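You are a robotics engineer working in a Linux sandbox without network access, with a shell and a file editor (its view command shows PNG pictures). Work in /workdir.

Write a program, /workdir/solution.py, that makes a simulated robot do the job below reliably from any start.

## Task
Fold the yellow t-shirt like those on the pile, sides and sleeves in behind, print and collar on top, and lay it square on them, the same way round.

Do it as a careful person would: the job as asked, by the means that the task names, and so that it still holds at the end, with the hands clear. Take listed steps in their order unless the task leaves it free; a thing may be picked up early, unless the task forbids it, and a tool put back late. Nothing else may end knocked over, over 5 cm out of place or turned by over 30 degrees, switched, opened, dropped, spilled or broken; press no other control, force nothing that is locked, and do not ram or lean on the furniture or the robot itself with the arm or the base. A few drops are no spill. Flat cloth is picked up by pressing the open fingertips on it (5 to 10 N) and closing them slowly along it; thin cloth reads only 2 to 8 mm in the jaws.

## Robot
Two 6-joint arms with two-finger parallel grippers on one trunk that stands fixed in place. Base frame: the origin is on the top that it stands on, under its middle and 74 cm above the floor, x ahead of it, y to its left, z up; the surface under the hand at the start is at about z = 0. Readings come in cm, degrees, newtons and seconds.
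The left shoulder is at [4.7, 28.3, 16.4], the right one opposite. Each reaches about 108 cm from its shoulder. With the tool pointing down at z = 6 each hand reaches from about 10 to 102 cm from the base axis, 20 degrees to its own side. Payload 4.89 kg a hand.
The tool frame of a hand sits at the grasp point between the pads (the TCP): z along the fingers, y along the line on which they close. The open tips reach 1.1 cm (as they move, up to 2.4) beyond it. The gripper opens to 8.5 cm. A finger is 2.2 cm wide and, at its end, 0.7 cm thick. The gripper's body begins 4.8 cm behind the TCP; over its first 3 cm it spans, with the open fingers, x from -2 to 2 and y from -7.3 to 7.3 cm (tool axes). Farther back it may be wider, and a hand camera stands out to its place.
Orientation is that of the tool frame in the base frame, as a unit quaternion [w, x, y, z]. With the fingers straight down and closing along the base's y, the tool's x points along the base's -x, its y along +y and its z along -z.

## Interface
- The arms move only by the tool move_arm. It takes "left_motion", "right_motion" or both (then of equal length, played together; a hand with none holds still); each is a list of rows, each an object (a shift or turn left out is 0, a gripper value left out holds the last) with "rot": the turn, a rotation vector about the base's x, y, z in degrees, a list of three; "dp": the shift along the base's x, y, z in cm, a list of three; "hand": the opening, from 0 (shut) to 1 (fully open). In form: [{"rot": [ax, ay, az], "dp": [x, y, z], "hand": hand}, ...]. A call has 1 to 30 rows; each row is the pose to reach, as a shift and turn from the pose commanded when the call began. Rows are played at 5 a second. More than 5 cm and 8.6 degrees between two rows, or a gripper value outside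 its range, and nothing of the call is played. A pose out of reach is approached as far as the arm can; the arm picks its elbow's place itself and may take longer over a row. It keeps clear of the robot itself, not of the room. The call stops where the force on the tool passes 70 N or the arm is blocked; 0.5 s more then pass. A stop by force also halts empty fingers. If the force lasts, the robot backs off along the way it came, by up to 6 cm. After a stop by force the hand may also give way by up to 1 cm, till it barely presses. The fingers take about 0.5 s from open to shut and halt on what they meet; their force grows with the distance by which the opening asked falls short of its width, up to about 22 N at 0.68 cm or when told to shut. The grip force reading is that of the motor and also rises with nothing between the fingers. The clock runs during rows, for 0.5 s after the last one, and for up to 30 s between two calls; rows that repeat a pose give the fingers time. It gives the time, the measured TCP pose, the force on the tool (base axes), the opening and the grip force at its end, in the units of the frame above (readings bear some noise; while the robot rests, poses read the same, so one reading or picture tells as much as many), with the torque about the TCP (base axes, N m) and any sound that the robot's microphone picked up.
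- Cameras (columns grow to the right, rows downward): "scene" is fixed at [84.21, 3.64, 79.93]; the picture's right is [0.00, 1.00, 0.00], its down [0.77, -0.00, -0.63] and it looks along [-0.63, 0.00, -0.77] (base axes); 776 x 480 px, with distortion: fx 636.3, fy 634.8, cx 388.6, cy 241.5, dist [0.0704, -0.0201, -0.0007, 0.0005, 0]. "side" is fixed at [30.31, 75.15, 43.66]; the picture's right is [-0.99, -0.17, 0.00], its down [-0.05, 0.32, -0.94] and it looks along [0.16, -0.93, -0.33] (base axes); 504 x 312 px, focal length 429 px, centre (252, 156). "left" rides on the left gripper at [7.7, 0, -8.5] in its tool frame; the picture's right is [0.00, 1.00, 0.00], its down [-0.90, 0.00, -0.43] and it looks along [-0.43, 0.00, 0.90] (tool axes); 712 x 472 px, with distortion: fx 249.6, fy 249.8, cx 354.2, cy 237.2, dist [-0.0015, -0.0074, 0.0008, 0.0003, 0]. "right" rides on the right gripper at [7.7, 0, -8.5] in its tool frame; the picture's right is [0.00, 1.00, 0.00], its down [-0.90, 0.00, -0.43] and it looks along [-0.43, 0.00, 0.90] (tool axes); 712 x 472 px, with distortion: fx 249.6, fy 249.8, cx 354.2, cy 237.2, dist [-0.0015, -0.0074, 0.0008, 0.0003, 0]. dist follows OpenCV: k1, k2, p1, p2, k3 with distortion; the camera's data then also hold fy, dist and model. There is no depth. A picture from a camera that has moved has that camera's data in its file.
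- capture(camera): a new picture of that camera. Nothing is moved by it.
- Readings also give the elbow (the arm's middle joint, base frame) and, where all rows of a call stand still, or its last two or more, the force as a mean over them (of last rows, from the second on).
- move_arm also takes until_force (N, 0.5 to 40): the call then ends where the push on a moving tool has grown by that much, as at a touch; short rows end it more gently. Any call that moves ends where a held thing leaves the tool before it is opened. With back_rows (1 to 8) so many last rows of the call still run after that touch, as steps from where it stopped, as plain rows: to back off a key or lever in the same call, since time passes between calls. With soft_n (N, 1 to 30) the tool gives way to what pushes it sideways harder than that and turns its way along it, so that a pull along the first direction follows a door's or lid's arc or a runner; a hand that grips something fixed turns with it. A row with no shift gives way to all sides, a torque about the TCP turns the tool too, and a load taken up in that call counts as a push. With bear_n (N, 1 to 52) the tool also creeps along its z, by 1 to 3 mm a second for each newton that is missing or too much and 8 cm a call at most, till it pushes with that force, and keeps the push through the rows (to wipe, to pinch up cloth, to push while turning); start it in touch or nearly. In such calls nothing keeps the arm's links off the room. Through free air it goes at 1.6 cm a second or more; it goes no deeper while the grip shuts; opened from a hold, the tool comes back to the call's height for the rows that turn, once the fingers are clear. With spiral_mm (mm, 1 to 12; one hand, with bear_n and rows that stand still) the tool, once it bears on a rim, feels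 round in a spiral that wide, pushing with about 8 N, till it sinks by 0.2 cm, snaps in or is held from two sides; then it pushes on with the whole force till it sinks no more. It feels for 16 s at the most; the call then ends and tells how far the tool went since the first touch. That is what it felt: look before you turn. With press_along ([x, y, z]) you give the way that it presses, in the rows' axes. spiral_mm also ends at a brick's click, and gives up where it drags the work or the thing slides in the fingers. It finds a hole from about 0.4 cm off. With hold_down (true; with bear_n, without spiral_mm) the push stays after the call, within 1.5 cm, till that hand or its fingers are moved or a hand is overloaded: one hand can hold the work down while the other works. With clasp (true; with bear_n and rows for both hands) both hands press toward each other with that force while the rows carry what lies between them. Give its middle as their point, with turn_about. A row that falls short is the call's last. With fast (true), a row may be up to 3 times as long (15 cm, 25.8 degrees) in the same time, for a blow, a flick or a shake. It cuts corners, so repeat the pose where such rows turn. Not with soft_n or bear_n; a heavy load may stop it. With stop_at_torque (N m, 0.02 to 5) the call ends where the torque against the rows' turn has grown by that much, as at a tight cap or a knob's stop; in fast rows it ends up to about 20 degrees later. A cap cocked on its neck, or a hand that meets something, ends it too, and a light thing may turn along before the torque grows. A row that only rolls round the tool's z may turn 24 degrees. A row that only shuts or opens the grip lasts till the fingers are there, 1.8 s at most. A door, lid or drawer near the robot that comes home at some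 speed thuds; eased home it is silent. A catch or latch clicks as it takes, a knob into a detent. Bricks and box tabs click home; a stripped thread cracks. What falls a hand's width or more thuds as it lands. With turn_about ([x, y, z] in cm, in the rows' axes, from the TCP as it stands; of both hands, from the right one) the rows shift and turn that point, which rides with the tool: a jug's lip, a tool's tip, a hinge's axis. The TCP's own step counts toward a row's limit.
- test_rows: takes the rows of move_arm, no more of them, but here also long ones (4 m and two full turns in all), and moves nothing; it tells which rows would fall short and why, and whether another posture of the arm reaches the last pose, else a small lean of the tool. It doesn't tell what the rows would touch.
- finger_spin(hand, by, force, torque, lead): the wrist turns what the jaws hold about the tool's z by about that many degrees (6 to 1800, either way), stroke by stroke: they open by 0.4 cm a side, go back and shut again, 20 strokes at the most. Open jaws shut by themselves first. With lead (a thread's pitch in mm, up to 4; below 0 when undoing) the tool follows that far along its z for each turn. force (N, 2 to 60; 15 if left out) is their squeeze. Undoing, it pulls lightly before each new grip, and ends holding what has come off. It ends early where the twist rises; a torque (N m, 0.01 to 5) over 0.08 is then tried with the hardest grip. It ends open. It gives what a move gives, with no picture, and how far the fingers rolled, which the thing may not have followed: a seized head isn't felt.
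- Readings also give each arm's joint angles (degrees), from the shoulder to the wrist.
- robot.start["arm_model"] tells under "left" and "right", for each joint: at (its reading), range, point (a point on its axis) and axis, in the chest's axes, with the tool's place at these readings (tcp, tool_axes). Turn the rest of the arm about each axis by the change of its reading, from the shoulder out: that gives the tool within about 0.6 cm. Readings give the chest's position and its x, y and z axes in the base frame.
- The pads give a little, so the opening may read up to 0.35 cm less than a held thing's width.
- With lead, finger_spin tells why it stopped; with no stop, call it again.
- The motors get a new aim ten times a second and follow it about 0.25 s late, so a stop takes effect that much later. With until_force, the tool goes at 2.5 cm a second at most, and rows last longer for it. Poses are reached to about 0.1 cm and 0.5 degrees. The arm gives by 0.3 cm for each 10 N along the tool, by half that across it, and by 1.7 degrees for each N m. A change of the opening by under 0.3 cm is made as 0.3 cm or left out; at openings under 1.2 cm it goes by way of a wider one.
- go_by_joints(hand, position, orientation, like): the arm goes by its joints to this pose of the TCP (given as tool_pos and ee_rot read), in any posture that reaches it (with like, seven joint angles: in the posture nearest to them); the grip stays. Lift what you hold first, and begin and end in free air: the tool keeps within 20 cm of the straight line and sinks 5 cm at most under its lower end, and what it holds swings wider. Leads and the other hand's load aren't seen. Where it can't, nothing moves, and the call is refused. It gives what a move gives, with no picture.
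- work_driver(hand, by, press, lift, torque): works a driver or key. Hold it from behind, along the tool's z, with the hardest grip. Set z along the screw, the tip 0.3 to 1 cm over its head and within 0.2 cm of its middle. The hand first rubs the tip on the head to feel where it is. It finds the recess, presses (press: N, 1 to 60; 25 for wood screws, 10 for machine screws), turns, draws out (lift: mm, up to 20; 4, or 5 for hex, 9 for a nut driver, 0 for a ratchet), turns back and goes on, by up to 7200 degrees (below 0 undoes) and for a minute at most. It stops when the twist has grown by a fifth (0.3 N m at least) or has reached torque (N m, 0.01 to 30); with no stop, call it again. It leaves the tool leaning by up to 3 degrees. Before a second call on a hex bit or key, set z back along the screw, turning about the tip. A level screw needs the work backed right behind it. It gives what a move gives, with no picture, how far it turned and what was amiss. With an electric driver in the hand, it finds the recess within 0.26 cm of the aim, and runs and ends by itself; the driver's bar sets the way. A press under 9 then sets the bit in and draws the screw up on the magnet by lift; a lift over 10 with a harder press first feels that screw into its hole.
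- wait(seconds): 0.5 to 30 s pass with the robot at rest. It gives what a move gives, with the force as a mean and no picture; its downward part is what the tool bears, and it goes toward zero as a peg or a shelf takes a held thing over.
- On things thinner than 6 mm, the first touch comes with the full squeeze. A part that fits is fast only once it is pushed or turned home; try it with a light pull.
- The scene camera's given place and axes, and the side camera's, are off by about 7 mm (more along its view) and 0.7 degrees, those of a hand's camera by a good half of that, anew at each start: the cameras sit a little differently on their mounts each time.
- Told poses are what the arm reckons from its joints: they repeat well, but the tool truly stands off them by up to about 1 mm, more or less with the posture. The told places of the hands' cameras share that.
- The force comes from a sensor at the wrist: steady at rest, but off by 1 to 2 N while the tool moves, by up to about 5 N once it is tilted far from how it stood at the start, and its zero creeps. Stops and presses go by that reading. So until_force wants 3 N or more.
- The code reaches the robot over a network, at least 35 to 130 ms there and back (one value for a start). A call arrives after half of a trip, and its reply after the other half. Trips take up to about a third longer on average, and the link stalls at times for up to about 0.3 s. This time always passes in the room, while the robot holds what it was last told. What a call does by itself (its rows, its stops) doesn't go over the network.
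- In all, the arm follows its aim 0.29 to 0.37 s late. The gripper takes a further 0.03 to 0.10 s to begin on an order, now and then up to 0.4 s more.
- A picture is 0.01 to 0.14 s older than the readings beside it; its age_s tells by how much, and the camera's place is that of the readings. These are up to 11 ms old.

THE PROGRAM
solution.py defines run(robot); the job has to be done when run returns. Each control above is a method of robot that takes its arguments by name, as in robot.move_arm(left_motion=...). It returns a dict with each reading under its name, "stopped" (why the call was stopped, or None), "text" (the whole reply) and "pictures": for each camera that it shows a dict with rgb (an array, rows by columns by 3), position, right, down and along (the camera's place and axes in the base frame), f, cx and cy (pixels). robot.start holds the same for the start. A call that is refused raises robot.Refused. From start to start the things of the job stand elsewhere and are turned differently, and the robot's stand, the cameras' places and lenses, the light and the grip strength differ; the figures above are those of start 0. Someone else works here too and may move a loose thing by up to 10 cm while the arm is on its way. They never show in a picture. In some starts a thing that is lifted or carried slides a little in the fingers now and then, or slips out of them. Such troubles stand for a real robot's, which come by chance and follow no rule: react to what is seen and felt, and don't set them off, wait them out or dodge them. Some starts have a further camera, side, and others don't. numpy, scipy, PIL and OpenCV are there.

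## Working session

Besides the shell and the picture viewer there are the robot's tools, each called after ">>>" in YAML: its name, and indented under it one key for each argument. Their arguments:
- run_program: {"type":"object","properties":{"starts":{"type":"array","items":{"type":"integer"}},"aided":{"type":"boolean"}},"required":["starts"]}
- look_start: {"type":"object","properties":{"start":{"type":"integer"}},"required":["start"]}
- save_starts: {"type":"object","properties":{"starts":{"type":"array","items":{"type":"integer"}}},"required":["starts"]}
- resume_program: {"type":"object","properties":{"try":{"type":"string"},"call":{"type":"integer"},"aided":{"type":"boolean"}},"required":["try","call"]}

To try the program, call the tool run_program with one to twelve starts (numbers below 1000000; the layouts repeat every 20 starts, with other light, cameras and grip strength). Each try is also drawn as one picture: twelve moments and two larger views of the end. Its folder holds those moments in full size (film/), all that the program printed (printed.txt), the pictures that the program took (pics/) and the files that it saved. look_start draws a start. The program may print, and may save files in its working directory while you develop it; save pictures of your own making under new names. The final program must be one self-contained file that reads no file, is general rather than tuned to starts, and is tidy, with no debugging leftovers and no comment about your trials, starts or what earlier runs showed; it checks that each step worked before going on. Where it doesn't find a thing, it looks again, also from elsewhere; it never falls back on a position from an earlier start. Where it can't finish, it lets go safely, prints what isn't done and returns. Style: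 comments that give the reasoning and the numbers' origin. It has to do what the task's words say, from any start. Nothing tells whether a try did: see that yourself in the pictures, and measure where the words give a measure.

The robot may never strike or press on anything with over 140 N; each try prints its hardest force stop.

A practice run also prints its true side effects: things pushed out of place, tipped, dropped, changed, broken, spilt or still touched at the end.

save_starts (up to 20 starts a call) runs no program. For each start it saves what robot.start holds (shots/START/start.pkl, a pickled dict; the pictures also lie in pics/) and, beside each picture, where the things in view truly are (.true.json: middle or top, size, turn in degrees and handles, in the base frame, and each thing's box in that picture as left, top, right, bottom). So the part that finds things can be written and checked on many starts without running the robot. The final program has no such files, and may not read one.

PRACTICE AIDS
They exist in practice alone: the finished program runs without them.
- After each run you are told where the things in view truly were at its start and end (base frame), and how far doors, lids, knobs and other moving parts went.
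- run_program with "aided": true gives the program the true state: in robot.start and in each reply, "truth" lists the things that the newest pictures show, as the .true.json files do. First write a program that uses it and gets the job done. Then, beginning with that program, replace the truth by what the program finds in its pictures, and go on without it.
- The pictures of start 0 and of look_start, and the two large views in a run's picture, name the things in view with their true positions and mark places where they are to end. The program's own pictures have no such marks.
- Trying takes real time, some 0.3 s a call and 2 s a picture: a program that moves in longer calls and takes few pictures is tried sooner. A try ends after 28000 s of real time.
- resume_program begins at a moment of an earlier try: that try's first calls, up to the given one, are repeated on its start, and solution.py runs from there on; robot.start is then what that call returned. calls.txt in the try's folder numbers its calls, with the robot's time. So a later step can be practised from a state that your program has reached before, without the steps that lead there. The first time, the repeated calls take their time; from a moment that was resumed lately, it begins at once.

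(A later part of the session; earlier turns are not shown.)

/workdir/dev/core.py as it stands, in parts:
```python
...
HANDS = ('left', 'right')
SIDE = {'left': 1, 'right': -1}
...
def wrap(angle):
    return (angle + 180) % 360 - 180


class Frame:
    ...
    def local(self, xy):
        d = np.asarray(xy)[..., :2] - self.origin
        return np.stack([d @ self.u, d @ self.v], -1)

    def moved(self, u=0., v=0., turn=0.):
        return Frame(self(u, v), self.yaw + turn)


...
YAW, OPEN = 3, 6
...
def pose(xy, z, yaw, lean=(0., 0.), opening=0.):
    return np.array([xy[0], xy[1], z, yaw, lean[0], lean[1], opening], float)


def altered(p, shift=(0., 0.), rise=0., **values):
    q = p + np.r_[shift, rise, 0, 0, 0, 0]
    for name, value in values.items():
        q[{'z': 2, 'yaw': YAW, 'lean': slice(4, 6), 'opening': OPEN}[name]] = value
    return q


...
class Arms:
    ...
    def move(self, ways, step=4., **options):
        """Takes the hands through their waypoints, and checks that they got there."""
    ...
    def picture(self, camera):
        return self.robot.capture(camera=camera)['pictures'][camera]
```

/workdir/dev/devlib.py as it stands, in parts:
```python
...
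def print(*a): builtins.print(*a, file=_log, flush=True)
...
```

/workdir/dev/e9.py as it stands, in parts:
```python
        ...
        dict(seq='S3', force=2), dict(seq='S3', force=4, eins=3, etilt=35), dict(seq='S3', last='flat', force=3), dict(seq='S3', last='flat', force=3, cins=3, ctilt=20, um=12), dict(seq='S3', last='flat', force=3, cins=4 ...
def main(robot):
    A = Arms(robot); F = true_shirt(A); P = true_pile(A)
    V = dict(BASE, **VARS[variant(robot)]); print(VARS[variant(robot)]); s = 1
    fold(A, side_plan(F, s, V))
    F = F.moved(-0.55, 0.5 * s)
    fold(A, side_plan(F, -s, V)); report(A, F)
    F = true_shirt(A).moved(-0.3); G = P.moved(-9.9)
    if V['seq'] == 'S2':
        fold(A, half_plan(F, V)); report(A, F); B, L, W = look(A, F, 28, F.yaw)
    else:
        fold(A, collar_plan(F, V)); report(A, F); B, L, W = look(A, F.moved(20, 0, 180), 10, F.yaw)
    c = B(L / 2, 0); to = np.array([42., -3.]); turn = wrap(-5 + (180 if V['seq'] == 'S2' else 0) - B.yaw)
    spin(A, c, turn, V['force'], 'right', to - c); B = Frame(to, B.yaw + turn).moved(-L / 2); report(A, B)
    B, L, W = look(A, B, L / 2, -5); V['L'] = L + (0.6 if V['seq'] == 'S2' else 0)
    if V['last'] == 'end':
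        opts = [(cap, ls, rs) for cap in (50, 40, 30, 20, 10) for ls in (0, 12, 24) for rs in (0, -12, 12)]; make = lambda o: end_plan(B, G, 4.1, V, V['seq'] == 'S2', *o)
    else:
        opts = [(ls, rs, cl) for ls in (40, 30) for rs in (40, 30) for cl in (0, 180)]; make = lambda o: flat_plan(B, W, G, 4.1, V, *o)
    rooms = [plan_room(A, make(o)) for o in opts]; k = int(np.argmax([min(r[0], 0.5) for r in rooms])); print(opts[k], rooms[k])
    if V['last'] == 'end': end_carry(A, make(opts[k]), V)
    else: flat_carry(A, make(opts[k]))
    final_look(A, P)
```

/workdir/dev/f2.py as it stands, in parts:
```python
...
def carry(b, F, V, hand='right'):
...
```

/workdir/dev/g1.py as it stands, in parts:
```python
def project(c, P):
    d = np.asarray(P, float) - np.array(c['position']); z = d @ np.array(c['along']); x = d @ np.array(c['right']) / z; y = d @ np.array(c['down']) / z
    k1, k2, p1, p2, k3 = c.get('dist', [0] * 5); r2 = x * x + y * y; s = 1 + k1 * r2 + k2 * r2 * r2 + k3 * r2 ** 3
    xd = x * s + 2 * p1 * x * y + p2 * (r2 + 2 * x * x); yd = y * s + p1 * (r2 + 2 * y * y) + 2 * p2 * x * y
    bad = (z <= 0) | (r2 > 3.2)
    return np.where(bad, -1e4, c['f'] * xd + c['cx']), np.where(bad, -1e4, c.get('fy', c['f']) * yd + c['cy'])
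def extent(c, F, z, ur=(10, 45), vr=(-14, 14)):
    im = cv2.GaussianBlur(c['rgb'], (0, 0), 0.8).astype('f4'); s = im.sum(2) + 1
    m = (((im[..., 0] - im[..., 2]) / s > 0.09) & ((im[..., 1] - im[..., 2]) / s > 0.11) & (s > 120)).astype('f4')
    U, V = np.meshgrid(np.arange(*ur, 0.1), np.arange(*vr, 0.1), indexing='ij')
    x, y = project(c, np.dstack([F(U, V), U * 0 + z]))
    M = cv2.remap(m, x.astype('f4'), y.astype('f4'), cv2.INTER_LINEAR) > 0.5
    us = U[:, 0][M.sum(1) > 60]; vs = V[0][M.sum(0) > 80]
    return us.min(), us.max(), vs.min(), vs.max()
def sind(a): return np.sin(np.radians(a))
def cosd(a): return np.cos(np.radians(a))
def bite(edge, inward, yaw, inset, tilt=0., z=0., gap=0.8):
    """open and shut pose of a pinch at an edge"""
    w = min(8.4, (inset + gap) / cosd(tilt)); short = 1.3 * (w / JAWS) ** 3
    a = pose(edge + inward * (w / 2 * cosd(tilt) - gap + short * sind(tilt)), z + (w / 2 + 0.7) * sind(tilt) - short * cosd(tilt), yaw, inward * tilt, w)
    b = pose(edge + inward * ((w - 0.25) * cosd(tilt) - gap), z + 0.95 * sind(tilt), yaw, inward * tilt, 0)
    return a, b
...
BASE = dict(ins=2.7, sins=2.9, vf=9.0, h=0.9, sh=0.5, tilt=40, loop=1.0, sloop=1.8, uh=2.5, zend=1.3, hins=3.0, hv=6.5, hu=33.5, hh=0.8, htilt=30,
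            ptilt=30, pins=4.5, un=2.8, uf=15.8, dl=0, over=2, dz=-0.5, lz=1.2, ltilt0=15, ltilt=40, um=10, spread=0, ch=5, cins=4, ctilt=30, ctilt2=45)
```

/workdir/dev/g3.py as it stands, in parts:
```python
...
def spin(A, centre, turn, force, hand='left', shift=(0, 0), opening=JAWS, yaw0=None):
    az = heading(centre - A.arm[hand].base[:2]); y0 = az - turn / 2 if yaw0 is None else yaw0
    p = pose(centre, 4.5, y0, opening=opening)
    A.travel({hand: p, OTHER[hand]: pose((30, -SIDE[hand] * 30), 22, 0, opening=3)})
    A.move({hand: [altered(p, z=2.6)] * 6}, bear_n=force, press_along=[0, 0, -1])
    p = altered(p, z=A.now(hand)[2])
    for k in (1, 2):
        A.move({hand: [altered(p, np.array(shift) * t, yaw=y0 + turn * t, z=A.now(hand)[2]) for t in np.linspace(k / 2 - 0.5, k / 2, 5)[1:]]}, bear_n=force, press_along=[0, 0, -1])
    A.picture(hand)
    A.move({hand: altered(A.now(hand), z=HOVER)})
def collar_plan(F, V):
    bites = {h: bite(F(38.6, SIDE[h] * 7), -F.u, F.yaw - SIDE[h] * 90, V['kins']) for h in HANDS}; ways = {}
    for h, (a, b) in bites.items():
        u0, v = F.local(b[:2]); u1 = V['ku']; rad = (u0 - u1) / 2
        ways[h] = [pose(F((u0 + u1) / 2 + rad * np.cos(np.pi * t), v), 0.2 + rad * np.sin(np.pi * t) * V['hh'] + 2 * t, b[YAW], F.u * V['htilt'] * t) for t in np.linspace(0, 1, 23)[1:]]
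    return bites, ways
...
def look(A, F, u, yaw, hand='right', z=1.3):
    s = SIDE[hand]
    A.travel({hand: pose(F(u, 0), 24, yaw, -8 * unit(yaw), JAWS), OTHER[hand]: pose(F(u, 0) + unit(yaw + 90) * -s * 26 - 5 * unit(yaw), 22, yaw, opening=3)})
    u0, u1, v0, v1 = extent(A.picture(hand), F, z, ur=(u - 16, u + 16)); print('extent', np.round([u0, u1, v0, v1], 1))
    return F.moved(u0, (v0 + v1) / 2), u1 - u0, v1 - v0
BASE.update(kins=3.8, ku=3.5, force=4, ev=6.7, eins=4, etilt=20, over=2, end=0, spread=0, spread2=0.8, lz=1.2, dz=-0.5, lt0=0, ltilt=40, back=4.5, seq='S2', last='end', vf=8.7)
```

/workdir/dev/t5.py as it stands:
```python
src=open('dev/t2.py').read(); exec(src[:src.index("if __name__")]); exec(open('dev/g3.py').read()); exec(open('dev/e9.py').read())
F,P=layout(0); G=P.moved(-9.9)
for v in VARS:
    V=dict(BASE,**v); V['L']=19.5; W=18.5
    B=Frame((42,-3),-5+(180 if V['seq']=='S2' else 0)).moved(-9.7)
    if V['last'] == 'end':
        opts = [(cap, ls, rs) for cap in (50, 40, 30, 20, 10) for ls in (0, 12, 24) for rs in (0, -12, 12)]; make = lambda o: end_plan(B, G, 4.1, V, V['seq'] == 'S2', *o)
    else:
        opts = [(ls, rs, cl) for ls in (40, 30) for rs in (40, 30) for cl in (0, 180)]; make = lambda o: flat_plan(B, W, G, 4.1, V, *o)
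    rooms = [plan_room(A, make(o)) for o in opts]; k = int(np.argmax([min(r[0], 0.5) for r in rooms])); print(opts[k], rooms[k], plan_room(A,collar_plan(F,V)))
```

View /workdir/pics/m.png

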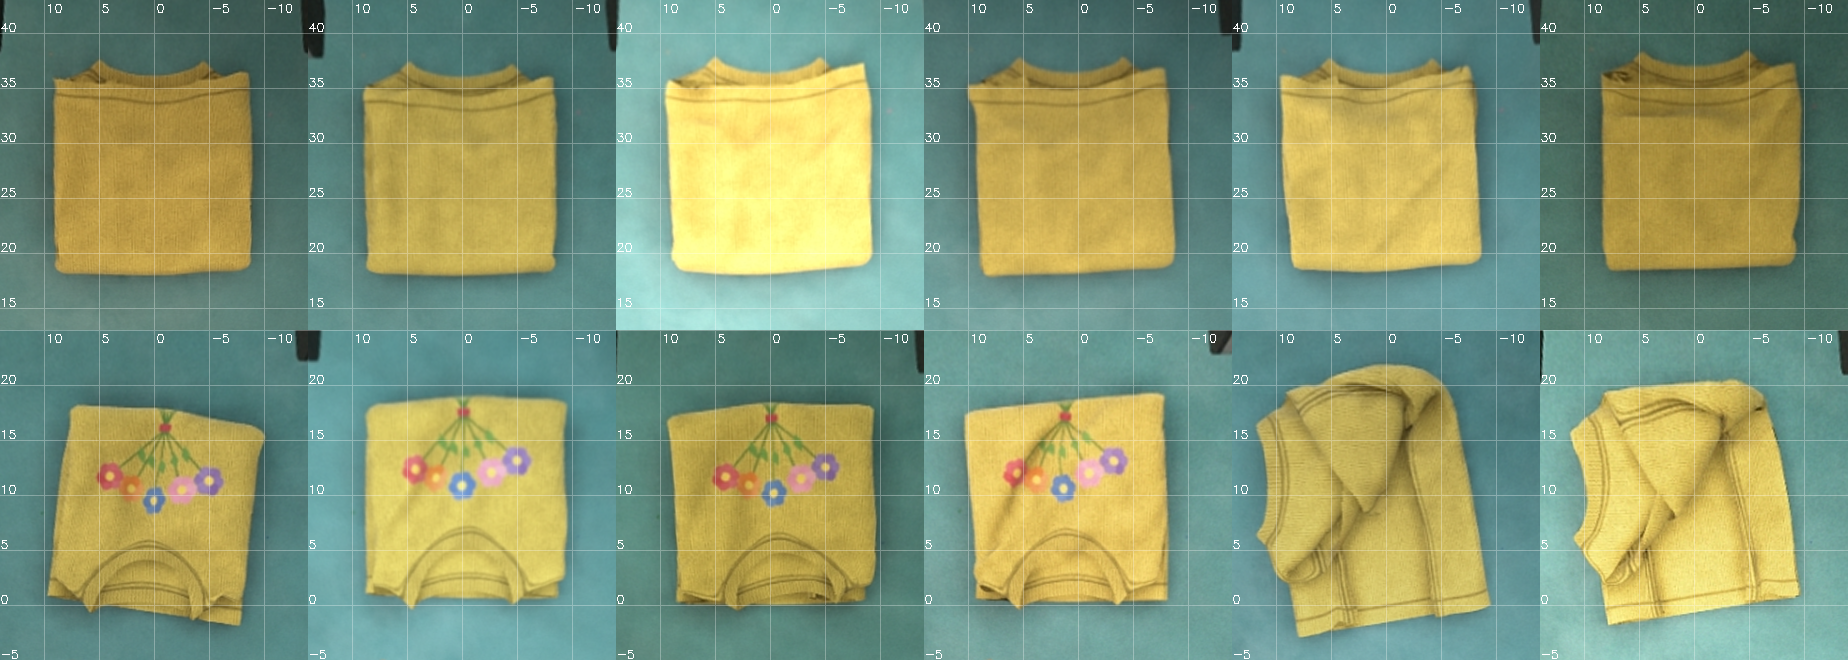

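```bash
cd /workdir; for s in 120 140 160 180 200 220; do echo $s; sed -n 15,21p runs/015_start$s/log.txt | grep -E "pinch|fold" | tail -3 | cut -c1-170; done; cat runs/015_start0/log.txt | tail -12 | cut -c1-200
```

```text
120
[38.8] pinch | l [ 54.   16.4   0.1 -77.5] F[-0.6 -1.1  7.9] w4.72 g1.7 | r [ 57.1   2.8   0.1 102.8] F[ 0.1 -0.9  6.6] w4.52 g0.9
[41.5] pinch | l [ 52.1  16.    0.4 -77.5] F[1.9 0.9 6.5] w0.4 g3.7 | r [ 55.1   2.4   0.4 102.9] F[ 1.  -0.1  7.7] w0.16 g28.7
[47.0] fold | l [ 21.    9.2   1.9 -77.1] F[-0.6 -1.3  0.7] w0.24 g29.0 | r [ 24.1  -4.7   1.9 102.3] F[ 0.2 -0.7  0.6] w0.16 g28.7
140
[39.7] pinch | l [ 54.1  16.    0.1 -77.7] F[-1.2  1.1  8.1] w4.51 g2.0 | r [ 57.1   2.3   0.1 102.3] F[-0.3 -1.1  7.3] w4.59 g1.5
[42.5] pinch | l [ 52.3  15.5   0.4 -78.2] F[2.6 0.3 6.3] w0.28 g39.1 | r [ 55.2   1.8   0.4 101.6] F[1.5 0.6 5.8] w0.17 g38.8
[47.7] fold | l [ 21.    9.    1.9 -77.6] F[ 1.6 -1.1  0.7] w0.28 g38.6 | r [ 24.   -4.8   1.9 102.3] F[-0.1 -1.7 -0.7] w0.17 g38.6
160
[37.7] pinch | l [ 53.8  16.4   0.1 -76.2] F[-0.7  1.3  7.8] w4.59 g2.0 | r [ 57.1   2.8   0.1 104. ] F[ 0.1 -0.1  7.3] w4.62 g1.1
[40.4] pinch | l [ 52.   15.8   0.4 -76.4] F[ 2.3 -0.1  6.6] w0.52 g4.9 | r [ 55.3   2.4   0.4 103.6] F[1.9 1.1 6.5] w0.18 g37.4
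[45.4] fold | l [ 21.1   8.6   1.9 -76.5] F[ 0.9 -1.3  2.6] w0.3 g36.9 | r [ 24.3  -5.1   2.  103.5] F[ 0.8 -0.5  1.8] w0.18 g37.0
180
[38.6] pinch | l [ 53.9  16.7   0.1 -77.1] F[-1.3  0.2  8. ] w4.55 g2.2 | r [ 57.    3.1   0.2 103.1] F[-1.4 -0.4  7.2] w4.51 g1.2
[41.4] pinch | l [ 52.   16.3   0.4 -77.1] F[ 2.5 -0.1  6.9] w0.55 g4.2 | r [ 55.1   2.7   0.4 102.3] F[1.3 1.2 6.2] w0.64 g4.5
[46.5] fold | l [ 20.9   9.3   2.  -77.2] F[ 1.4 -1.5  1.3] w0.33 g28.2 | r [ 24.1  -4.5   2.  103.1] F[-1.3 -0.2  0. ] w0.2 g27.9
200
[39.3] pinch | l [ 53.8  16.7   0.1 -76.5] F[-1.   0.6  6.5] w4.64 g0.8 | r [ 57.1   3.2   0.1 104.1] F[-0.3 -0.6  6.8] w4.48 g0.7
[42.0] pinch | l [ 51.9  16.3   0.4 -76.1] F[1.4 1.  7. ] w0.16 g29.9 | r [ 55.2   2.6   0.3 103.6] F[ 2.1 -0.3  5.3] w0.13 g0.0
[47.0] fold | l [ 21.    8.8   2.  -76.1] F[ 0.3 -0.2  1.6] w0.16 g29.3 | r [ 24.4  -4.9   1.9 103.6] F[-0.1  0.1 -1.4] w0.0 g23.9
220
[37.7] pinch | l [ 53.7  16.6   0.2 -76.5] F[-1.1  0.1  8.9] w4.62 g1.7 | r [ 57.    3.    0.1 103.8] F[ 0.7 -1.3  7.9] w4.48 g1.1
[40.4] pinch | l [ 51.7  16.2   0.4 -75.9] F[2.  0.9 7.8] w0.3 g39.2 | r [ 55.1   2.6   0.3 103.6] F[1.6 0.6 6.5] w0.0 g27.4
[45.5] fold | l [ 21.    8.6   1.9 -76.4] F[-0.1  0.7  0.9] w0.22 g38.9 | r [ 24.2  -5.    2.  103.6] F[-0.2 -1.3 -0.1] w0.0 g27.6
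         ~~~~^^^^^^^
  File "solution.py", line 508, in main
    if V['last'] == 'end': end_carry(A, make(opts[k]), V)
                           ~~~~~~~~~^^^^^^^^^^^^^^^^^^^^^
  File "solution.py", line 471, in end_carry
    A.move(lift); A.picture('side'); A.picture('right'); A.move(carry, step=2.5); A.move(lay, step=2.5); A.picture('right')
    ~~~~~~^^^^^^
  File "solution.py", line 239, in move
    raise Trouble('the move was stopped: ' + self.reading['stopped'])
<run_path>.Trouble: the move was stopped: stopped in row 10 (left hand): the held thing left the tool; the commanded pose is now the measured one

real 466.0702404975891
```

```bash
cd /workdir; python3 - <<'E'
s=open('dev/g3.py').read()
s=s.replace("A.move({hand: [altered(p, z=2.6)] * 6}, bear_n","A.move({hand: altered(p, z=0.2)}, step=1.5)\n    A.move({hand: [altered(p, z=-0.2)] * 6}, bear_n")
s=s.replace("""    u0, u1, v0, v1 = extent(A.picture(hand), F, z, ur=(u - 16, u + 16)); print('extent', np.round([u0, u1, v0, v1], 1))
    return F.moved(u0, (v0 + v1) / 2), u1 - u0, v1 - v0""","""    c = A.picture(hand); F = F.moved(u); best = None
    im = cv2.GaussianBlur(c['rgb'], (0, 0), 0.8).astype('f4'); s = im.sum(2) + 1
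    m = (((im[..., 0] - im[..., 2]) / s > 0.09) & ((im[..., 1] - im[..., 2]) / s > 0.11) & (s > 120)).astype('f4')
    U, V = np.meshgrid(np.arange(-17, 17, 0.2), np.arange(-17, 17, 0.2), indexing='ij'); x, y = project(c, np.dstack([F(U, V), U * 0 + z]))
    M = cv2.remap(m, x.astype('f4'), y.astype('f4'), cv2.INTER_LINEAR) > 0.5
    n, lab = cv2.connectedComponents(M.astype('u1')); M = lab == lab[85, 85]; pts = F(U[M], V[M])
    for t in np.arange(-35, 35):
        lo, hi = np.percentile(F.moved(turn=t).local(pts), [1, 99], axis=0); lo -= 0.2; hi += 0.2
        if best is None or np.prod(hi - lo) < best[0]: best = np.prod(hi - lo), t, lo, hi
    _, t, lo, hi = best; print('box', t, lo, hi)
    return F.moved(turn=t).moved(lo[0], (lo[1] + hi[1]) / 2), *(hi - lo)""")
s=s.replace("F(38.6, SIDE[h] * 7)","F(38.2, SIDE[h] * 6.7)")
s+='''
def foldedge_plan(B, G, top, V, cap, ls, rs):
    """the fold edge lies far from the robot, and is laid toward it"""
    away = B.yaw + 180; dy = wrap(G.yaw - away); L = V['L']; out = {'left': ls, 'right': rs}
    bites = {h: bite(B(0, -SIDE[h] * V['ev']), B.u, away - SIDE[h] * 90, V['eins'], V['etilt']) for h in HANDS}
    held = V['eins'] * 0.75; R = L - held; H = R + top + 3; lift, carry, lay = {}, {}, {}
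    for h, (a, b) in bites.items():
        lift[h] = [pose(b[:2] + B.u * R * 0.6 * (1 - cosd(a)), b[2] + (H - b[2]) * sind(a), b[YAW], b[4:6] * (1 - a / 90)) for a in np.linspace(0, 90, 11)[1:]]
        lay[h] = [pose(G(L + V['over'] - (R + V['end'] + V['over']) * sind(a), SIDE[h] * (V['ev'] + V['spread'])), top + V['lz'] + (R + V['dz'] - V['lz']) * cosd(a), b[YAW] + dy,
                       G.u * min(V['ltilt'], cap if h == 'right' else 99) * a / 90 - SIDE[h] * G.v * out[h]) for a in np.linspace(0, 90, 17)]
        carry[h] = [altered(lay[h][0], z=H)]
    return bites, lift, carry, lay
BASE.update(force=8, kins=4.3, ku=4)
'''
open('dev/g3.py','w').write(s)
s=open('dev/e9.py').read()
s="""VARS = [dict(eins=4.5, etilt=20), dict(eins=5.5, etilt=20, force=6), dict(eins=4.5, etilt=35, force=11), dict(last='fold', eins=3.5, etilt=20), dict(last='fold', eins=4.5, etilt=35, force=6), dict(last='fold', eins=3.5, etilt=35, over=4, spread=0.5),
        dict(seq='S3', eins=4.5), dict(seq='S3', kins=5, last='flat', cins=3.5, ctilt=30, um=10.5, spread=-0.5, spread2=0.5), dict(seq='S3', last='flat'), dict(seq='S3', last='flat', cins=3, ctilt=20, um=12), dict(seq='S3', last='flat', kins=5, cins=4.5, ctilt=40, um=11, spread=0.5, spread2=1.2), dict(seq='S3', last='flat', cins=3.5, ctilt=8, um=11)]
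"""+s[s.index('def main'):]
s=s.replace("""    if V['last'] == 'end':
        opts""","""    if V['last'] == 'fold':
        opts = [(cap, ls, rs) for cap in (50, 40, 30, 20, 10) for ls in (0, 12, 24) for rs in (0, -12, 12)]; make = lambda o: foldedge_plan(B, G, 4.1, V, *o)
    elif V['last'] == 'end':
        opts""")
s=s.replace("if V['last'] == 'end': end_carry","if V['last'] != 'flat': end_carry")
open('dev/e9.py','w').write(s)
s=open('dev/t5.py').read()
s=s.replace("""    if V['last'] == 'end':
        opts""","""    if V['last'] == 'fold':
        opts = [(cap, ls, rs) for cap in (50, 40, 30, 20, 10) for ls in (0, 12, 24) for rs in (0, -12, 12)]; make = lambda o: foldedge_plan(B, G, 4.1, V, *o)
    elif V['last'] == 'end':
        opts""")
open('dev/t5.py','w').write(s)
E
python3 dev/t5.py; cat dev/core.py dev/devlib.py dev/g1.py dev/g3.py dev/e9.py > solution.py; python3 -c "import ast;ast.parse(open('/workdir/solution.py').read())"
```

```text
(20, 24, 0) (np.float64(1.2926640058863796), 'left reach') (np.float64(1.6124337944296627), 'left mast')
(20, 24, 0) (np.float64(1.799999999999999), 'other arm') (np.float64(1.6124337944296627), 'left mast')
(20, 24, 0) (np.float64(1.2926640058863796), 'left reach') (np.float64(1.6124337944296627), 'left mast')
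(30, 24, -12) (np.float64(0.10711749976478302), 'left reach') (np.float64(1.6124337944296627), 'left mast')
(30, 24, -12) (np.float64(0.3915953995145429), 'left reach') (np.float64(1.6124337944296627), 'left mast')
(30, 24, -12) (np.float64(-1.4810586510817814), 'left reach') (np.float64(1.6124337944296627), 'left mast')
(20, 24, 0) (np.float64(1.2926640058863796), 'left reach') (np.float64(1.6124337944296627), 'left mast')
(40, 40, 0) (np.float64(5.883797881879469), 'right own arm') (np.float64(1.6124337944296627), 'left mast')
(40, 40, 0) (np.float64(5.351673350798051), 'right own arm') (np.float64(1.6124337944296627), 'left mast')
(40, 40, 0) (np.float64(6.682284038628261), 'other arm') (np.float64(1.6124337944296627), 'left mast')
(40, 40, 0) (np.float64(6.600732206573201), 'right own arm') (np.float64(1.6124337944296627), 'left mast')
(40, 40, 0) (np.float64(1.4894437824874571), 'other arm') (np.float64(1.6124337944296627), 'left mast')
```

>>> run_program:
  starts: [0,20,40,60,80,100,120,140,160,180,200,220]
  aided: true

```text
start 0: the program ran to its end; ended at 103 s after 45 calls; force stops 0; side effects: none; picture: runs/016_start0/film.png
truly, at the start (base frame, cm): yellow t-shirt middle [39.6, 5.7, 0.2], its own corners (two of the hem, then the upper outer ends) [[22.8, -13.4, 0.2], [16.3, 16.0, 0.3], [44.5, 30.4, 0.3], [54.4, -14.6, 0.3]], the middle of its top edge [57.2, 9.6, 0.2], 100% lying open; folded yellow t-shirt middle [42.8, -33.2, 3.0], turned -118.0 degrees; folded yellow t-shirt middle [42.5, -34.0, 1.0], turned -121.0 degrees; silk primula pot middle [74.0, 52.8, 6.5], turned -90.0 degrees
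truly, at the end (base frame, cm): yellow t-shirt middle [39.7, -34.3, 6.3], its own corners (two of the hem, then the upper outer ends) [[52.5, -31.8, 6.0], [48.5, -40.7, 5.4], [38.1, -33.8, 8.6], [40.4, -31.5, 4.9]], the middle of its top edge [41.6, -40.3, 7.8], 27% lying open; folded yellow t-shirt middle [42.8, -33.2, 3.0], turned -118.0 degrees; folded yellow t-shirt middle [42.5, -34.0, 1.0], turned -121.0 degrees

start 20: the program ran to its end; ended at 103 s after 45 calls; force stops 0; side effects: none; picture: runs/016_start20/film.png
truly, at the start (base frame, cm): yellow t-shirt middle [39.6, 5.7, 0.2], its own corners (two of the hem, then the upper outer ends) [[22.8, -13.4, 0.2], [16.3, 16.0, 0.3], [44.5, 30.4, 0.3], [54.4, -14.6, 0.3]], the middle of its top edge [57.2, 9.6, 0.2], 100% lying open; folded yellow t-shirt middle [42.8, -33.2, 3.0], turned -118.0 degrees; silk primula pot middle [74.0, 52.8, 6.5], turned -90.0 degrees; folded yellow t-shirt middle [42.5, -34.0, 1.0], turned -121.0 degrees
truly, at the end (base frame, cm): yellow t-shirt middle [42.9, -33.1, 5.4], its own corners (two of the hem, then the upper outer ends) [[54.1, -33.4, 4.9], [48.5, -40.5, 6.3], [46.0, -30.1, 6.6], [42.2, -37.4, 5.4]], the middle of its top edge [50.5, -36.7, 4.9], 28% lying open; folded yellow t-shirt middle [42.8, -33.2, 3.0], turned -118.0 degrees; folded yellow t-shirt middle [42.5, -34.0, 1.0], turned -121.0 degrees

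start 40: the program ran to its end; ended at 64 s after 27 calls; force stops 0; side effects: none; picture: runs/016_start40/film.png
truly, at the start (base frame, cm): yellow t-shirt middle [39.6, 5.7, 0.2], its own corners (two of the hem, then the upper outer ends) [[22.8, -13.4, 0.2], [16.3, 16.0, 0.3], [44.5, 30.4, 0.3], [54.4, -14.6, 0.3]], the middle of its top edge [57.2, 9.6, 0.2], 100% lying open; folded yellow t-shirt middle [42.8, -33.2, 3.0], turned -118.0 degrees; folded yellow t-shirt middle [42.5, -34.0, 1.0], turned -121.0 degrees; silk primula pot middle [74.0, 52.8, 6.5], turned -90.0 degrees
truly, at the end (base frame, cm): yellow t-shirt middle [42.7, -3.1, 1.0], its own corners (two of the hem, then the upper outer ends) [[34.0, 2.4, 0.6], [33.1, -6.2, 0.6], [40.9, 1.1, 0.8], [40.1, -6.1, 0.9]], the middle of its top edge [32.9, -1.3, 0.2], 29% lying open; folded yellow t-shirt middle [42.8, -33.2, 3.0], turned -118.0 degrees; folded yellow t-shirt middle [42.5, -34.0, 1.0], turned -121.0 degrees

start 60: the program ran to its end; ended at 104 s after 45 calls; force stops 0; side effects: none; picture: runs/016_start60/film.png
truly, at the start (base frame, cm): yellow t-shirt middle [39.6, 5.7, 0.2], its own corners (two of the hem, then the upper outer ends) [[22.8, -13.4, 0.2], [16.3, 16.0, 0.3], [44.5, 30.4, 0.3], [54.4, -14.6, 0.3]], the middle of its top edge [57.2, 9.6, 0.2], 100% lying open; folded yellow t-shirt middle [42.8, -33.2, 3.0], turned -118.0 degrees; folded yellow t-shirt middle [42.5, -34.0, 1.0], turned -121.0 degrees; silk primula pot middle [74.0, 52.8, 6.5], turned -90.0 degrees
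truly, at the end (base frame, cm): yellow t-shirt middle [40.2, -32.1, 5.7], its own corners (two of the hem, then the upper outer ends) [[48.3, -30.7, 4.2], [42.1, -41.7, 4.5], [44.9, -31.6, 5.7], [40.2, -34.6, 5.0]], the middle of its top edge [50.3, -37.1, 4.2], 30% lying open; folded yellow t-shirt middle [42.8, -33.2, 3.0], turned -118.0 degrees; folded yellow t-shirt middle [42.5, -34.0, 1.0], turned -121.0 degrees

start 80: the program ran to its end; ended at 109 s after 45 calls; force stops 0; side effects: none; picture: runs/016_start80/film.png
truly, at the start (base frame, cm): yellow t-shirt middle [39.6, 5.7, 0.2], its own corners (two of the hem, then the upper outer ends) [[22.8, -13.4, 0.2], [16.3, 16.0, 0.3], [44.5, 30.4, 0.3], [54.4, -14.6, 0.3]], the middle of its top edge [57.2, 9.6, 0.2], 100% lying open; silk primula pot middle [74.0, 52.8, 6.5], turned -90.0 degrees; folded yellow t-shirt middle [42.8, -33.2, 3.0], turned -118.0 degrees; folded yellow t-shirt middle [42.5, -34.0, 1.0], turned -121.0 degrees
truly, at the end (base frame, cm): yellow t-shirt middle [40.5, -32.4, 5.8], its own corners (two of the hem, then the upper outer ends) [[47.4, -30.3, 4.4], [41.2, -41.4, 4.3], [44.5, -32.3, 4.9], [41.3, -33.7, 4.8]], the middle of its top edge [50.2, -39.1, 4.2], 30% lying open; folded yellow t-shirt middle [42.8, -33.2, 3.0], turned -118.0 degrees; folded yellow t-shirt middle [42.5, -34.0, 1.0], turned -121.0 degrees

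start 100: the program ran to its end; ended at 105 s after 45 calls; force stops 0; side effects: none; picture: runs/016_start100/film.png
truly, at the start (base frame, cm): yellow t-shirt middle [39.6, 5.7, 0.2], its own corners (two of the hem, then the upper outer ends) [[22.8, -13.4, 0.2], [16.3, 16.0, 0.3], [44.5, 30.4, 0.3], [54.4, -14.6, 0.3]], the middle of its top edge [57.2, 9.6, 0.2], 100% lying open; folded yellow t-shirt middle [42.8, -33.2, 3.0], turned -118.0 degrees; silk primula pot middle [74.0, 52.8, 6.5], turned -90.0 degrees; folded yellow t-shirt middle [42.5, -34.0, 1.0], turned -121.0 degrees
truly, at the end (base frame, cm): yellow t-shirt middle [41.1, -32.3, 5.6], its own corners (two of the hem, then the upper outer ends) [[51.4, -29.7, 4.5], [41.4, -42.5, 4.9], [45.4, -33.7, 4.5], [41.1, -34.5, 4.6]], the middle of its top edge [51.9, -36.7, 4.2], 32% lying open; folded yellow t-shirt middle [42.8, -33.2, 3.0], turned -118.0 degrees; folded yellow t-shirt middle [42.5, -34.0, 1.0], turned -121.0 degrees

start 120: the program ran to its end; ended at 94 s after 40 calls; force stops 0; side effects: none; picture: runs/016_start120/film.png
truly, at the start (base frame, cm): yellow t-shirt middle [39.6, 5.7, 0.2], its own corners (two of the hem, then the upper outer ends) [[22.8, -13.4, 0.2], [16.3, 16.0, 0.3], [44.5, 30.4, 0.3], [54.4, -14.6, 0.3]], the middle of its top edge [57.2, 9.6, 0.2], 100% lying open; folded yellow t-shirt middle [42.8, -33.2, 3.0], turned -118.0 degrees; folded yellow t-shirt middle [42.5, -34.0, 1.0], turned -121.0 degrees; silk primula pot middle [74.0, 52.8, 6.5], turned -90.0 degrees
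truly, at the end (base frame, cm): yellow t-shirt middle [42.2, -3.0, 1.2], its own corners (two of the hem, then the upper outer ends) [[52.2, -0.2, 1.0], [49.9, -9.1, 0.9], [45.6, -0.8, 1.8], [42.4, 2.7, 0.9]], the middle of its top edge [51.2, -4.8, 0.8], 29% lying open; folded yellow t-shirt middle [42.8, -33.2, 3.0], turned -118.0 degrees; folded yellow t-shirt middle [42.5, -34.0, 1.0], turned -121.0 degrees

start 140: the program ran to its end; ended at 68 s after 27 calls; force stops 0; side effects: none; picture: runs/016_start140/film.png
truly, at the start (base frame, cm): yellow t-shirt middle [39.6, 5.7, 0.2], its own corners (two of the hem, then the upper outer ends) [[22.8, -13.4, 0.2], [16.3, 16.0, 0.3], [44.5, 30.4, 0.3], [54.4, -14.6, 0.3]], the middle of its top edge [57.2, 9.6, 0.2], 100% lying open; folded yellow t-shirt middle [42.8, -33.2, 3.0], turned -118.0 degrees; folded yellow t-shirt middle [42.5, -34.0, 1.0], turned -121.0 degrees; silk primula pot middle [74.0, 52.8, 6.5], turned -90.0 degrees
truly, at the end (base frame, cm): yellow t-shirt middle [42.6, -3.2, 1.1], its own corners (two of the hem, then the upper outer ends) [[51.8, 0.4, 1.0], [50.2, -9.2, 1.1], [45.0, 0.7, 1.2], [44.9, -6.4, 1.2]], the middle of its top edge [52.4, -4.4, 0.9], 28% lying open; folded yellow t-shirt middle [42.8, -33.2, 3.0], turned -118.0 degrees; folded yellow t-shirt middle [42.5, -34.0, 1.0], turned -121.0 degrees

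start 160: the program ran to its end; ended at 65 s after 27 calls; force stops 0; side effects: none; picture: runs/016_start160/film.png
truly, at the start (base frame, cm): yellow t-shirt middle [39.6, 5.7, 0.2], its own corners (two of the hem, then the upper outer ends) [[22.8, -13.4, 0.2], [16.3, 16.0, 0.3], [44.5, 30.4, 0.3], [54.4, -14.6, 0.3]], the middle of its top edge [57.2, 9.6, 0.2], 100% lying open; folded yellow t-shirt middle [42.8, -33.2, 3.0], turned -118.0 degrees; folded yellow t-shirt middle [42.5, -34.0, 1.0], turned -121.0 degrees; silk primula pot middle [74.0, 52.8, 6.5], turned -90.0 degrees
truly, at the end (base frame, cm): yellow t-shirt middle [42.4, -3.2, 1.2], its own corners (two of the hem, then the upper outer ends) [[51.4, -0.5, 1.0], [49.8, -8.7, 1.0], [44.6, 0.1, 1.9], [41.9, -0.9, 0.5]], the middle of its top edge [51.5, -4.8, 0.8], 27% lying open; folded yellow t-shirt middle [42.8, -33.2, 3.0], turned -118.0 degrees; folded yellow t-shirt middle [42.5, -34.0, 1.0], turned -121.0 degrees

start 180: the program ran to its end; ended at 97 s after 45 calls; force stops 0; side effects: none; picture: runs/016_start180/film.png
truly, at the start (base frame, cm): yellow t-shirt middle [39.6, 5.7, 0.2], its own corners (two of the hem, then the upper outer ends) [[22.8, -13.4, 0.2], [16.3, 16.0, 0.3], [44.5, 30.4, 0.3], [54.4, -14.6, 0.3]], the middle of its top edge [57.2, 9.6, 0.2], 100% lying open; folded yellow t-shirt middle [42.8, -33.2, 3.0], turned -118.0 degrees; folded yellow t-shirt middle [42.5, -34.0, 1.0], turned -121.0 degrees; silk primula pot middle [74.0, 52.8, 6.5], turned -90.0 degrees
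truly, at the end (base frame, cm): yellow t-shirt middle [42.3, -3.1, 1.2], its own corners (two of the hem, then the upper outer ends) [[52.1, -1.4, 1.1], [49.7, -9.7, 1.0], [45.3, -0.8, 1.1], [43.2, -2.4, 0.5]], the middle of its top edge [51.2, -4.8, 0.8], 28% lying open; folded yellow t-shirt middle [42.8, -33.2, 3.0], turned -118.0 degrees; folded yellow t-shirt middle [42.5, -34.0, 1.0], turned -121.0 degrees

start 200: the program ran to its end; ended at 94 s after 45 calls; force stops 0; side effects: none; picture: runs/016_start200/film.png
truly, at the start (base frame, cm): yellow t-shirt middle [39.6, 5.7, 0.2], its own corners (two of the hem, then the upper outer ends) [[22.8, -13.4, 0.2], [16.3, 16.0, 0.3], [44.5, 30.4, 0.3], [54.4, -14.6, 0.3]], the middle of its top edge [57.2, 9.6, 0.2], 100% lying open; silk primula pot middle [74.0, 52.8, 6.5], turned -90.0 degrees; folded yellow t-shirt middle [42.8, -33.2, 3.0], turned -118.0 degrees; folded yellow t-shirt middle [42.5, -34.0, 1.0], turned -121.0 degrees
truly, at the end (base frame, cm): yellow t-shirt middle [41.3, -3.2, 1.2], its own corners (two of the hem, then the upper outer ends) [[49.7, -0.5, 1.2], [48.7, -9.1, 1.0], [44.4, -0.2, 1.3], [43.9, -3.4, 0.5]], the middle of its top edge [51.0, -4.6, 0.2], 29% lying open; folded yellow t-shirt middle [42.9, -33.4, 3.0], turned -119.0 degrees; folded yellow t-shirt middle [42.6, -34.0, 1.0], turned -121.0 degrees

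start 220: the program ran to its end; ended at 96 s after 45 calls; force stops 0; side effects: none; picture: runs/016_start220/film.png
truly, at the start (base frame, cm): yellow t-shirt middle [39.6, 5.7, 0.2], its own corners (two of the hem, then the upper outer ends) [[22.8, -13.4, 0.2], [16.3, 16.0, 0.3], [44.5, 30.4, 0.3], [54.4, -14.6, 0.3]], the middle of its top edge [57.2, 9.6, 0.2], 100% lying open; silk primula pot middle [74.0, 52.8, 6.5], turned -90.0 degrees; folded yellow t-shirt middle [42.8, -33.2, 3.0], turned -118.0 degrees; folded yellow t-shirt middle [42.5, -34.0, 1.0], turned -121.0 degrees
truly, at the end (base frame, cm): yellow t-shirt middle [41.8, -3.0, 1.3], its own corners (two of the hem, then the upper outer ends) [[50.8, -1.1, 1.0], [49.8, -8.6, 1.5], [44.3, 0.2, 1.4], [45.0, -2.2, 0.5]], the middle of its top edge [50.8, -5.1, 1.0], 27% lying open; folded yellow t-shirt middle [42.8, -33.2, 3.0], turned -118.0 degrees; folded yellow t-shirt middle [42.5, -34.0, 1.0], turned -121.0 degrees
```

```bash
cd /workdir; cat > dev/seq.py <<'E'
import sys,glob,cv2,numpy as np
# usage: seq.py run cam idxlist width starts...   one row a start
run,cam,idx,w=sys.argv[1],sys.argv[2],[int(i) for i in sys.argv[3].split(',')],int(sys.argv[4]); rows=[]
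for s in sys.argv[5:]:
    fs=sorted(glob.glob(f'runs/{run}_start{s}/pics/*_{cam}.png')); r=[]
    for i in idx:
        try: im=cv2.imread(fs[i]); n=fs[i].split('/')[-1][:3]
        except IndexError: im=np.zeros((472,712,3),np.uint8); n=''
        im=cv2.resize(im[20:400,110:602],(w,int(w*380/492)),interpolation=cv2.INTER_AREA); cv2.putText(im,f'{s} {n}',(3,14),0,0.5,(255,255,255),1); r.append(im)
    rows.append(np.hstack(r))
cv2.imwrite('pics/m.png',np.vstack(rows))
E
python3 dev/seq.py 016 right 1,3,4,5,6,7,8 260 0 20 40 60 80 100; grep -h -A1 "TRUTH end" runs/016_start*/log.txt | grep TRUTH
```

```text
   TRUTH end own [7.9 5.8 6. ] [ 8.6 -3.9  5.4] [-3.9 -2.7  8.6] [-2.9  0.4  4.9] neck [ 2.3 -6.8  7.8] top 11.7 open 0.27
   TRUTH end own [6.  7.1 4.5] [ 3.1 -8.9  4.9] [2.5 0.8 4.5] [-0.9 -1.9  4.6] neck [9.7 1.2 4.2] top 9.0 open 0.32
   TRUTH end own [-6.7 32.4  1.1] [-4.9 24.   1. ] [-13.   29.8   1.1] [-14.1  27.4   0.5] neck [-5.9 29.   0.8] top 3.5 open 0.28
   TRUTH end own [10.1  5.1  4.9] [ 8.5 -3.8  6.3] [1.4 4.2 6.6] [ 1.4 -4.   5.4] neck [8.4 0.5 4.9] top 7.9 open 0.28
   TRUTH end own [-9.3 32.1  1.2] [-6.1 24.   1. ] [-14.1  29.9   1.3] [-13.   26.8   0.5] neck [-6.2 29.1  0.2] top 3.8 open 0.29
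   TRUTH end own [-8.  32.1  1. ] [-5.4 25.   1.5] [-14.4  30.2   1.4] [-12.6  28.4   0.5] neck [-6.1 28.6  1. ] top 4.3 open 0.27
   TRUTH end own [3.7 4.8 4.2] [ 3.4 -7.8  4.5] [1.1 2.4 5.7] [-1.6 -2.5  5. ] neck [8.5 0.1 4.2] top 8.5 open 0.3
   TRUTH end own [2.7 4.7 4.4] [ 2.4 -8.   4.3] [1.1 1.6 4.9] [-1.1 -1.1  4.8] neck [ 9.3 -1.7  4.2] top 9.1 open 0.3
```

View /workdir/pics/m.png

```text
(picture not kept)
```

```bash
cd /workdir; for s in 40 140 160; do tail -3 runs/016_start$s/log.txt | cut -c1-220; done; for s in 0 20 120 180 200 220; do echo $s; grep -A8 "^(" runs/016_start$s/log.txt | cut -c1-170 | sed -n '1p;4,7p'; done;  python3 dev/seq.py 016 right 1,3,4,5,6 330 120 180 200 220
```

```text
<run_path>.Trouble: the move was stopped: stopped in row 3 (right hand): the held thing left the tool; the commanded pose is now the measured one

real 468.93368554115295
<run_path>.Trouble: the move was stopped: stopped in row 4 (right hand): the held thing left the tool; the commanded pose is now the measured one

real 475.47691798210144
<run_path>.Trouble: the move was stopped: stopped in row 4 (right hand): the held thing left the tool; the commanded pose is now the measured one

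real 467.5961968898773
0
(20, 24, 0) (1.0473808214885736, 'left reach')
[79.0] pinch | l [ 33.4   4.7   0.6 -95.9] F[-4.5  1.6  8. ] w5.68 g2.4 | r [32.  -8.6  0.6 83.7] F[-3.1 -1.3  7.8] w5.68 g2.5
[81.7] pinch | l [ 36.    4.4   0.5 -96. ] F[-1.6  0.7  7.8] w0.41 g21.9 | r [34.7 -8.9  0.6 84. ] F[-1.9 -0.6  6.6] w0.88 g7.1
[84.5] end_carry | l [ 45.6   3.4  23.3 -96.2] F[-0.2  0.2 -0.3] w0.36 g21.8 | r [ 44.2 -10.   23.2  84.3] F[-0.4 -0.1 -0.2] w0.71 g4.0
[87.8] end_carry | l [  35.5  -21.7   23.5 -117.9] F[-1.1  0.2 -1. ] w0.32 g21.1 | r [ 29.1 -33.5  23.5  61.8] F[0.2 0.  0.1] w0.68 g3.3
20
(20, 24, 0) (1.7999999999999972, 'other arm')
[78.2] pinch | l [  35.2    4.5    0.6 -100.1] F[-1.4  0.7  5.4] w6.76 g1.6 | r [32.8 -8.7  0.5 80.1] F[-3.6 -1.4  6.9] w6.68 g1.6
[81.0] pinch | l [ 37.8   4.    0.9 -99.7] F[-3.6  0.1  9.7] w0.71 g35.5 | r [35.6 -9.1  0.6 80. ] F[-1.9  1.1  7.6] w0.63 g36.2
[83.8] end_carry | l [  47.     2.4   22.3 -100.1] F[-0.7 -0.2 -0.7] w0.71 g34.9 | r [ 44.6 -10.9  22.2  80.2] F[-0.3  0.1 -0.5] w0.61 g34.9
[87.0] end_carry | l [  35.4  -21.7   22.4 -117.8] F[-0.2 -0.9 -1.6] w0.67 g34.3 | r [ 29.2 -33.5  22.6  61.8] F[0.2 0.7 0.1] w0.61 g34.2
120
(10, 24, 0) (-7.636096261637377, 'left reach')
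[78.5] pinch | l [ 57.3   2.4   0.8 -94.9] F[-0.1 -0.2  0.9] w5.48 g0.0 | r [ 56.4 -11.1   0.5  85.1] F[ 1.4 -1.6  6.4] w5.76 g1.3
[81.2] pinch | l [ 55.2   2.4   0.1 -95.5] F[1.5 0.6 5.4] w0.0 g23.8 | r [ 53.7 -10.9   0.1  84.8] F[ 0.9 -0.2  5.8] w0.0 g21.8
[85.2] end_carry | l [ 36.7   4.1  37.3 -94.6] F[0.1 0.3 0.5] w0.0 g23.6 | r [35.6 -9.3 37.3 84.7] F[ 0.2 -0.6  0.3] w0.0 g22.0
[88.4] end_carry | l [  35.5  -21.8   37.6 -118.3] F[0.5 0.9 0.3] w0.0 g23.0 | r [ 29.1 -33.5  37.5  62.2] F[ 0.  -0.4  0.3] w0.0 g22.0
180
(40, 40, 0) (3.0826525619933625, 'right own arm')
[77.6] pinch | l [38.4 13.1  0.7 -4.7] F[-2.   3.1  7.7] w4.16 g1.0 | r [ 35.6 -18.6   0.6  -4.9] F[-2.3 -2.6  7.9] w4.07 g1.5
[80.3] pinch | l [38.2 11.4  0.2 -5.2] F[-0.7  2.2  6.2] w0.0 g23.2 | r [ 35.8 -16.6   0.1  -5. ] F[-1.3 -1.   6.4] w0.0 g22.8
[82.3] flat_carry | l [38.2 11.4  8.9 -4.9] F[0.8 1.2 0.8] w0.0 g22.4 | r [ 35.8 -16.7   9.   -5.5] F[ 1.  -0.1 -0.1] w0.0 g22.4
[86.5] flat_carry | l [ 51.6 -21.1   5.3 -27.7] F[0.3 1.3 0.8] w0.0 g22.3 | r [ 37.6 -47.4   5.3 -27.7] F[ 0.2 -0.4 -0.4] w0.0 g22.6
200
(40, 40, 0) (2.1286002276166007, 'right own arm')
[75.6] pinch | l [37.3 12.1  1.7 -5.4] F[0.3 1.9 1.9] w6.96 g0.3 | r [ 34.7 -17.2   1.8  -5.5] F[-0.3  0.7  1.8] w7.01 g1.2
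[78.3] pinch | l [37.   9.9  0.3 -4.9] F[-2.9  1.7 12.5] w0.0 g22.5 | r [ 34.9 -15.1   0.3  -4.6] F[-0.8 -2.1 12. ] w0.0 g24.0
[80.1] flat_carry | l [37.2 10.4  8.7 -5.1] F[-1.1  0.7 -1.5] w0.0 g22.9 | r [ 34.8 -15.6   8.7  -4.9] F[ 1.1  1.4 -2.5] w0.0 g23.5
[84.2] flat_carry | l [ 50.3 -21.5   5.4 -27.7] F[-0.6  0.4 -1. ] w0.0 g22.2 | r [ 37.3 -45.9   5.4 -28.2] F[ 1.1  1.1 -2.8] w0.0 g24.6
220
(40, 40, 0) (1.9518107298932241, 'right own arm')
[77.2] pinch | l [37.4 12.9  0.2 -4.9] F[-2.2  1.5  8.4] w4.4 g1.1 | r [ 34.7 -18.1   0.1  -5.2] F[-1.8 -1.6  8.9] w4.4 g1.1
[79.9] pinch | l [37.2 11.1  0.1 -5.4] F[-1.5  1.5  6.9] w0.0 g31.3 | r [ 34.8 -16.2  -0.   -5.2] F[-0.8 -2.   7.4] w0.0 g28.4
[81.8] flat_carry | l [37.2 11.   8.9 -4.6] F[ 1.  -0.3 -0.3] w0.0 g32.0 | r [ 34.8 -16.1   8.9  -5. ] F[ 0.5 -2.4  1.1] w0.0 g28.4
[85.8] flat_carry | l [ 50.6 -21.    5.3 -28.2] F[1.3 0.  0.3] w0.0 g30.9 | r [ 37.  -46.4   5.3 -27.7] F[ 0.6 -2.2  1.3] w0.0 g28.6
```

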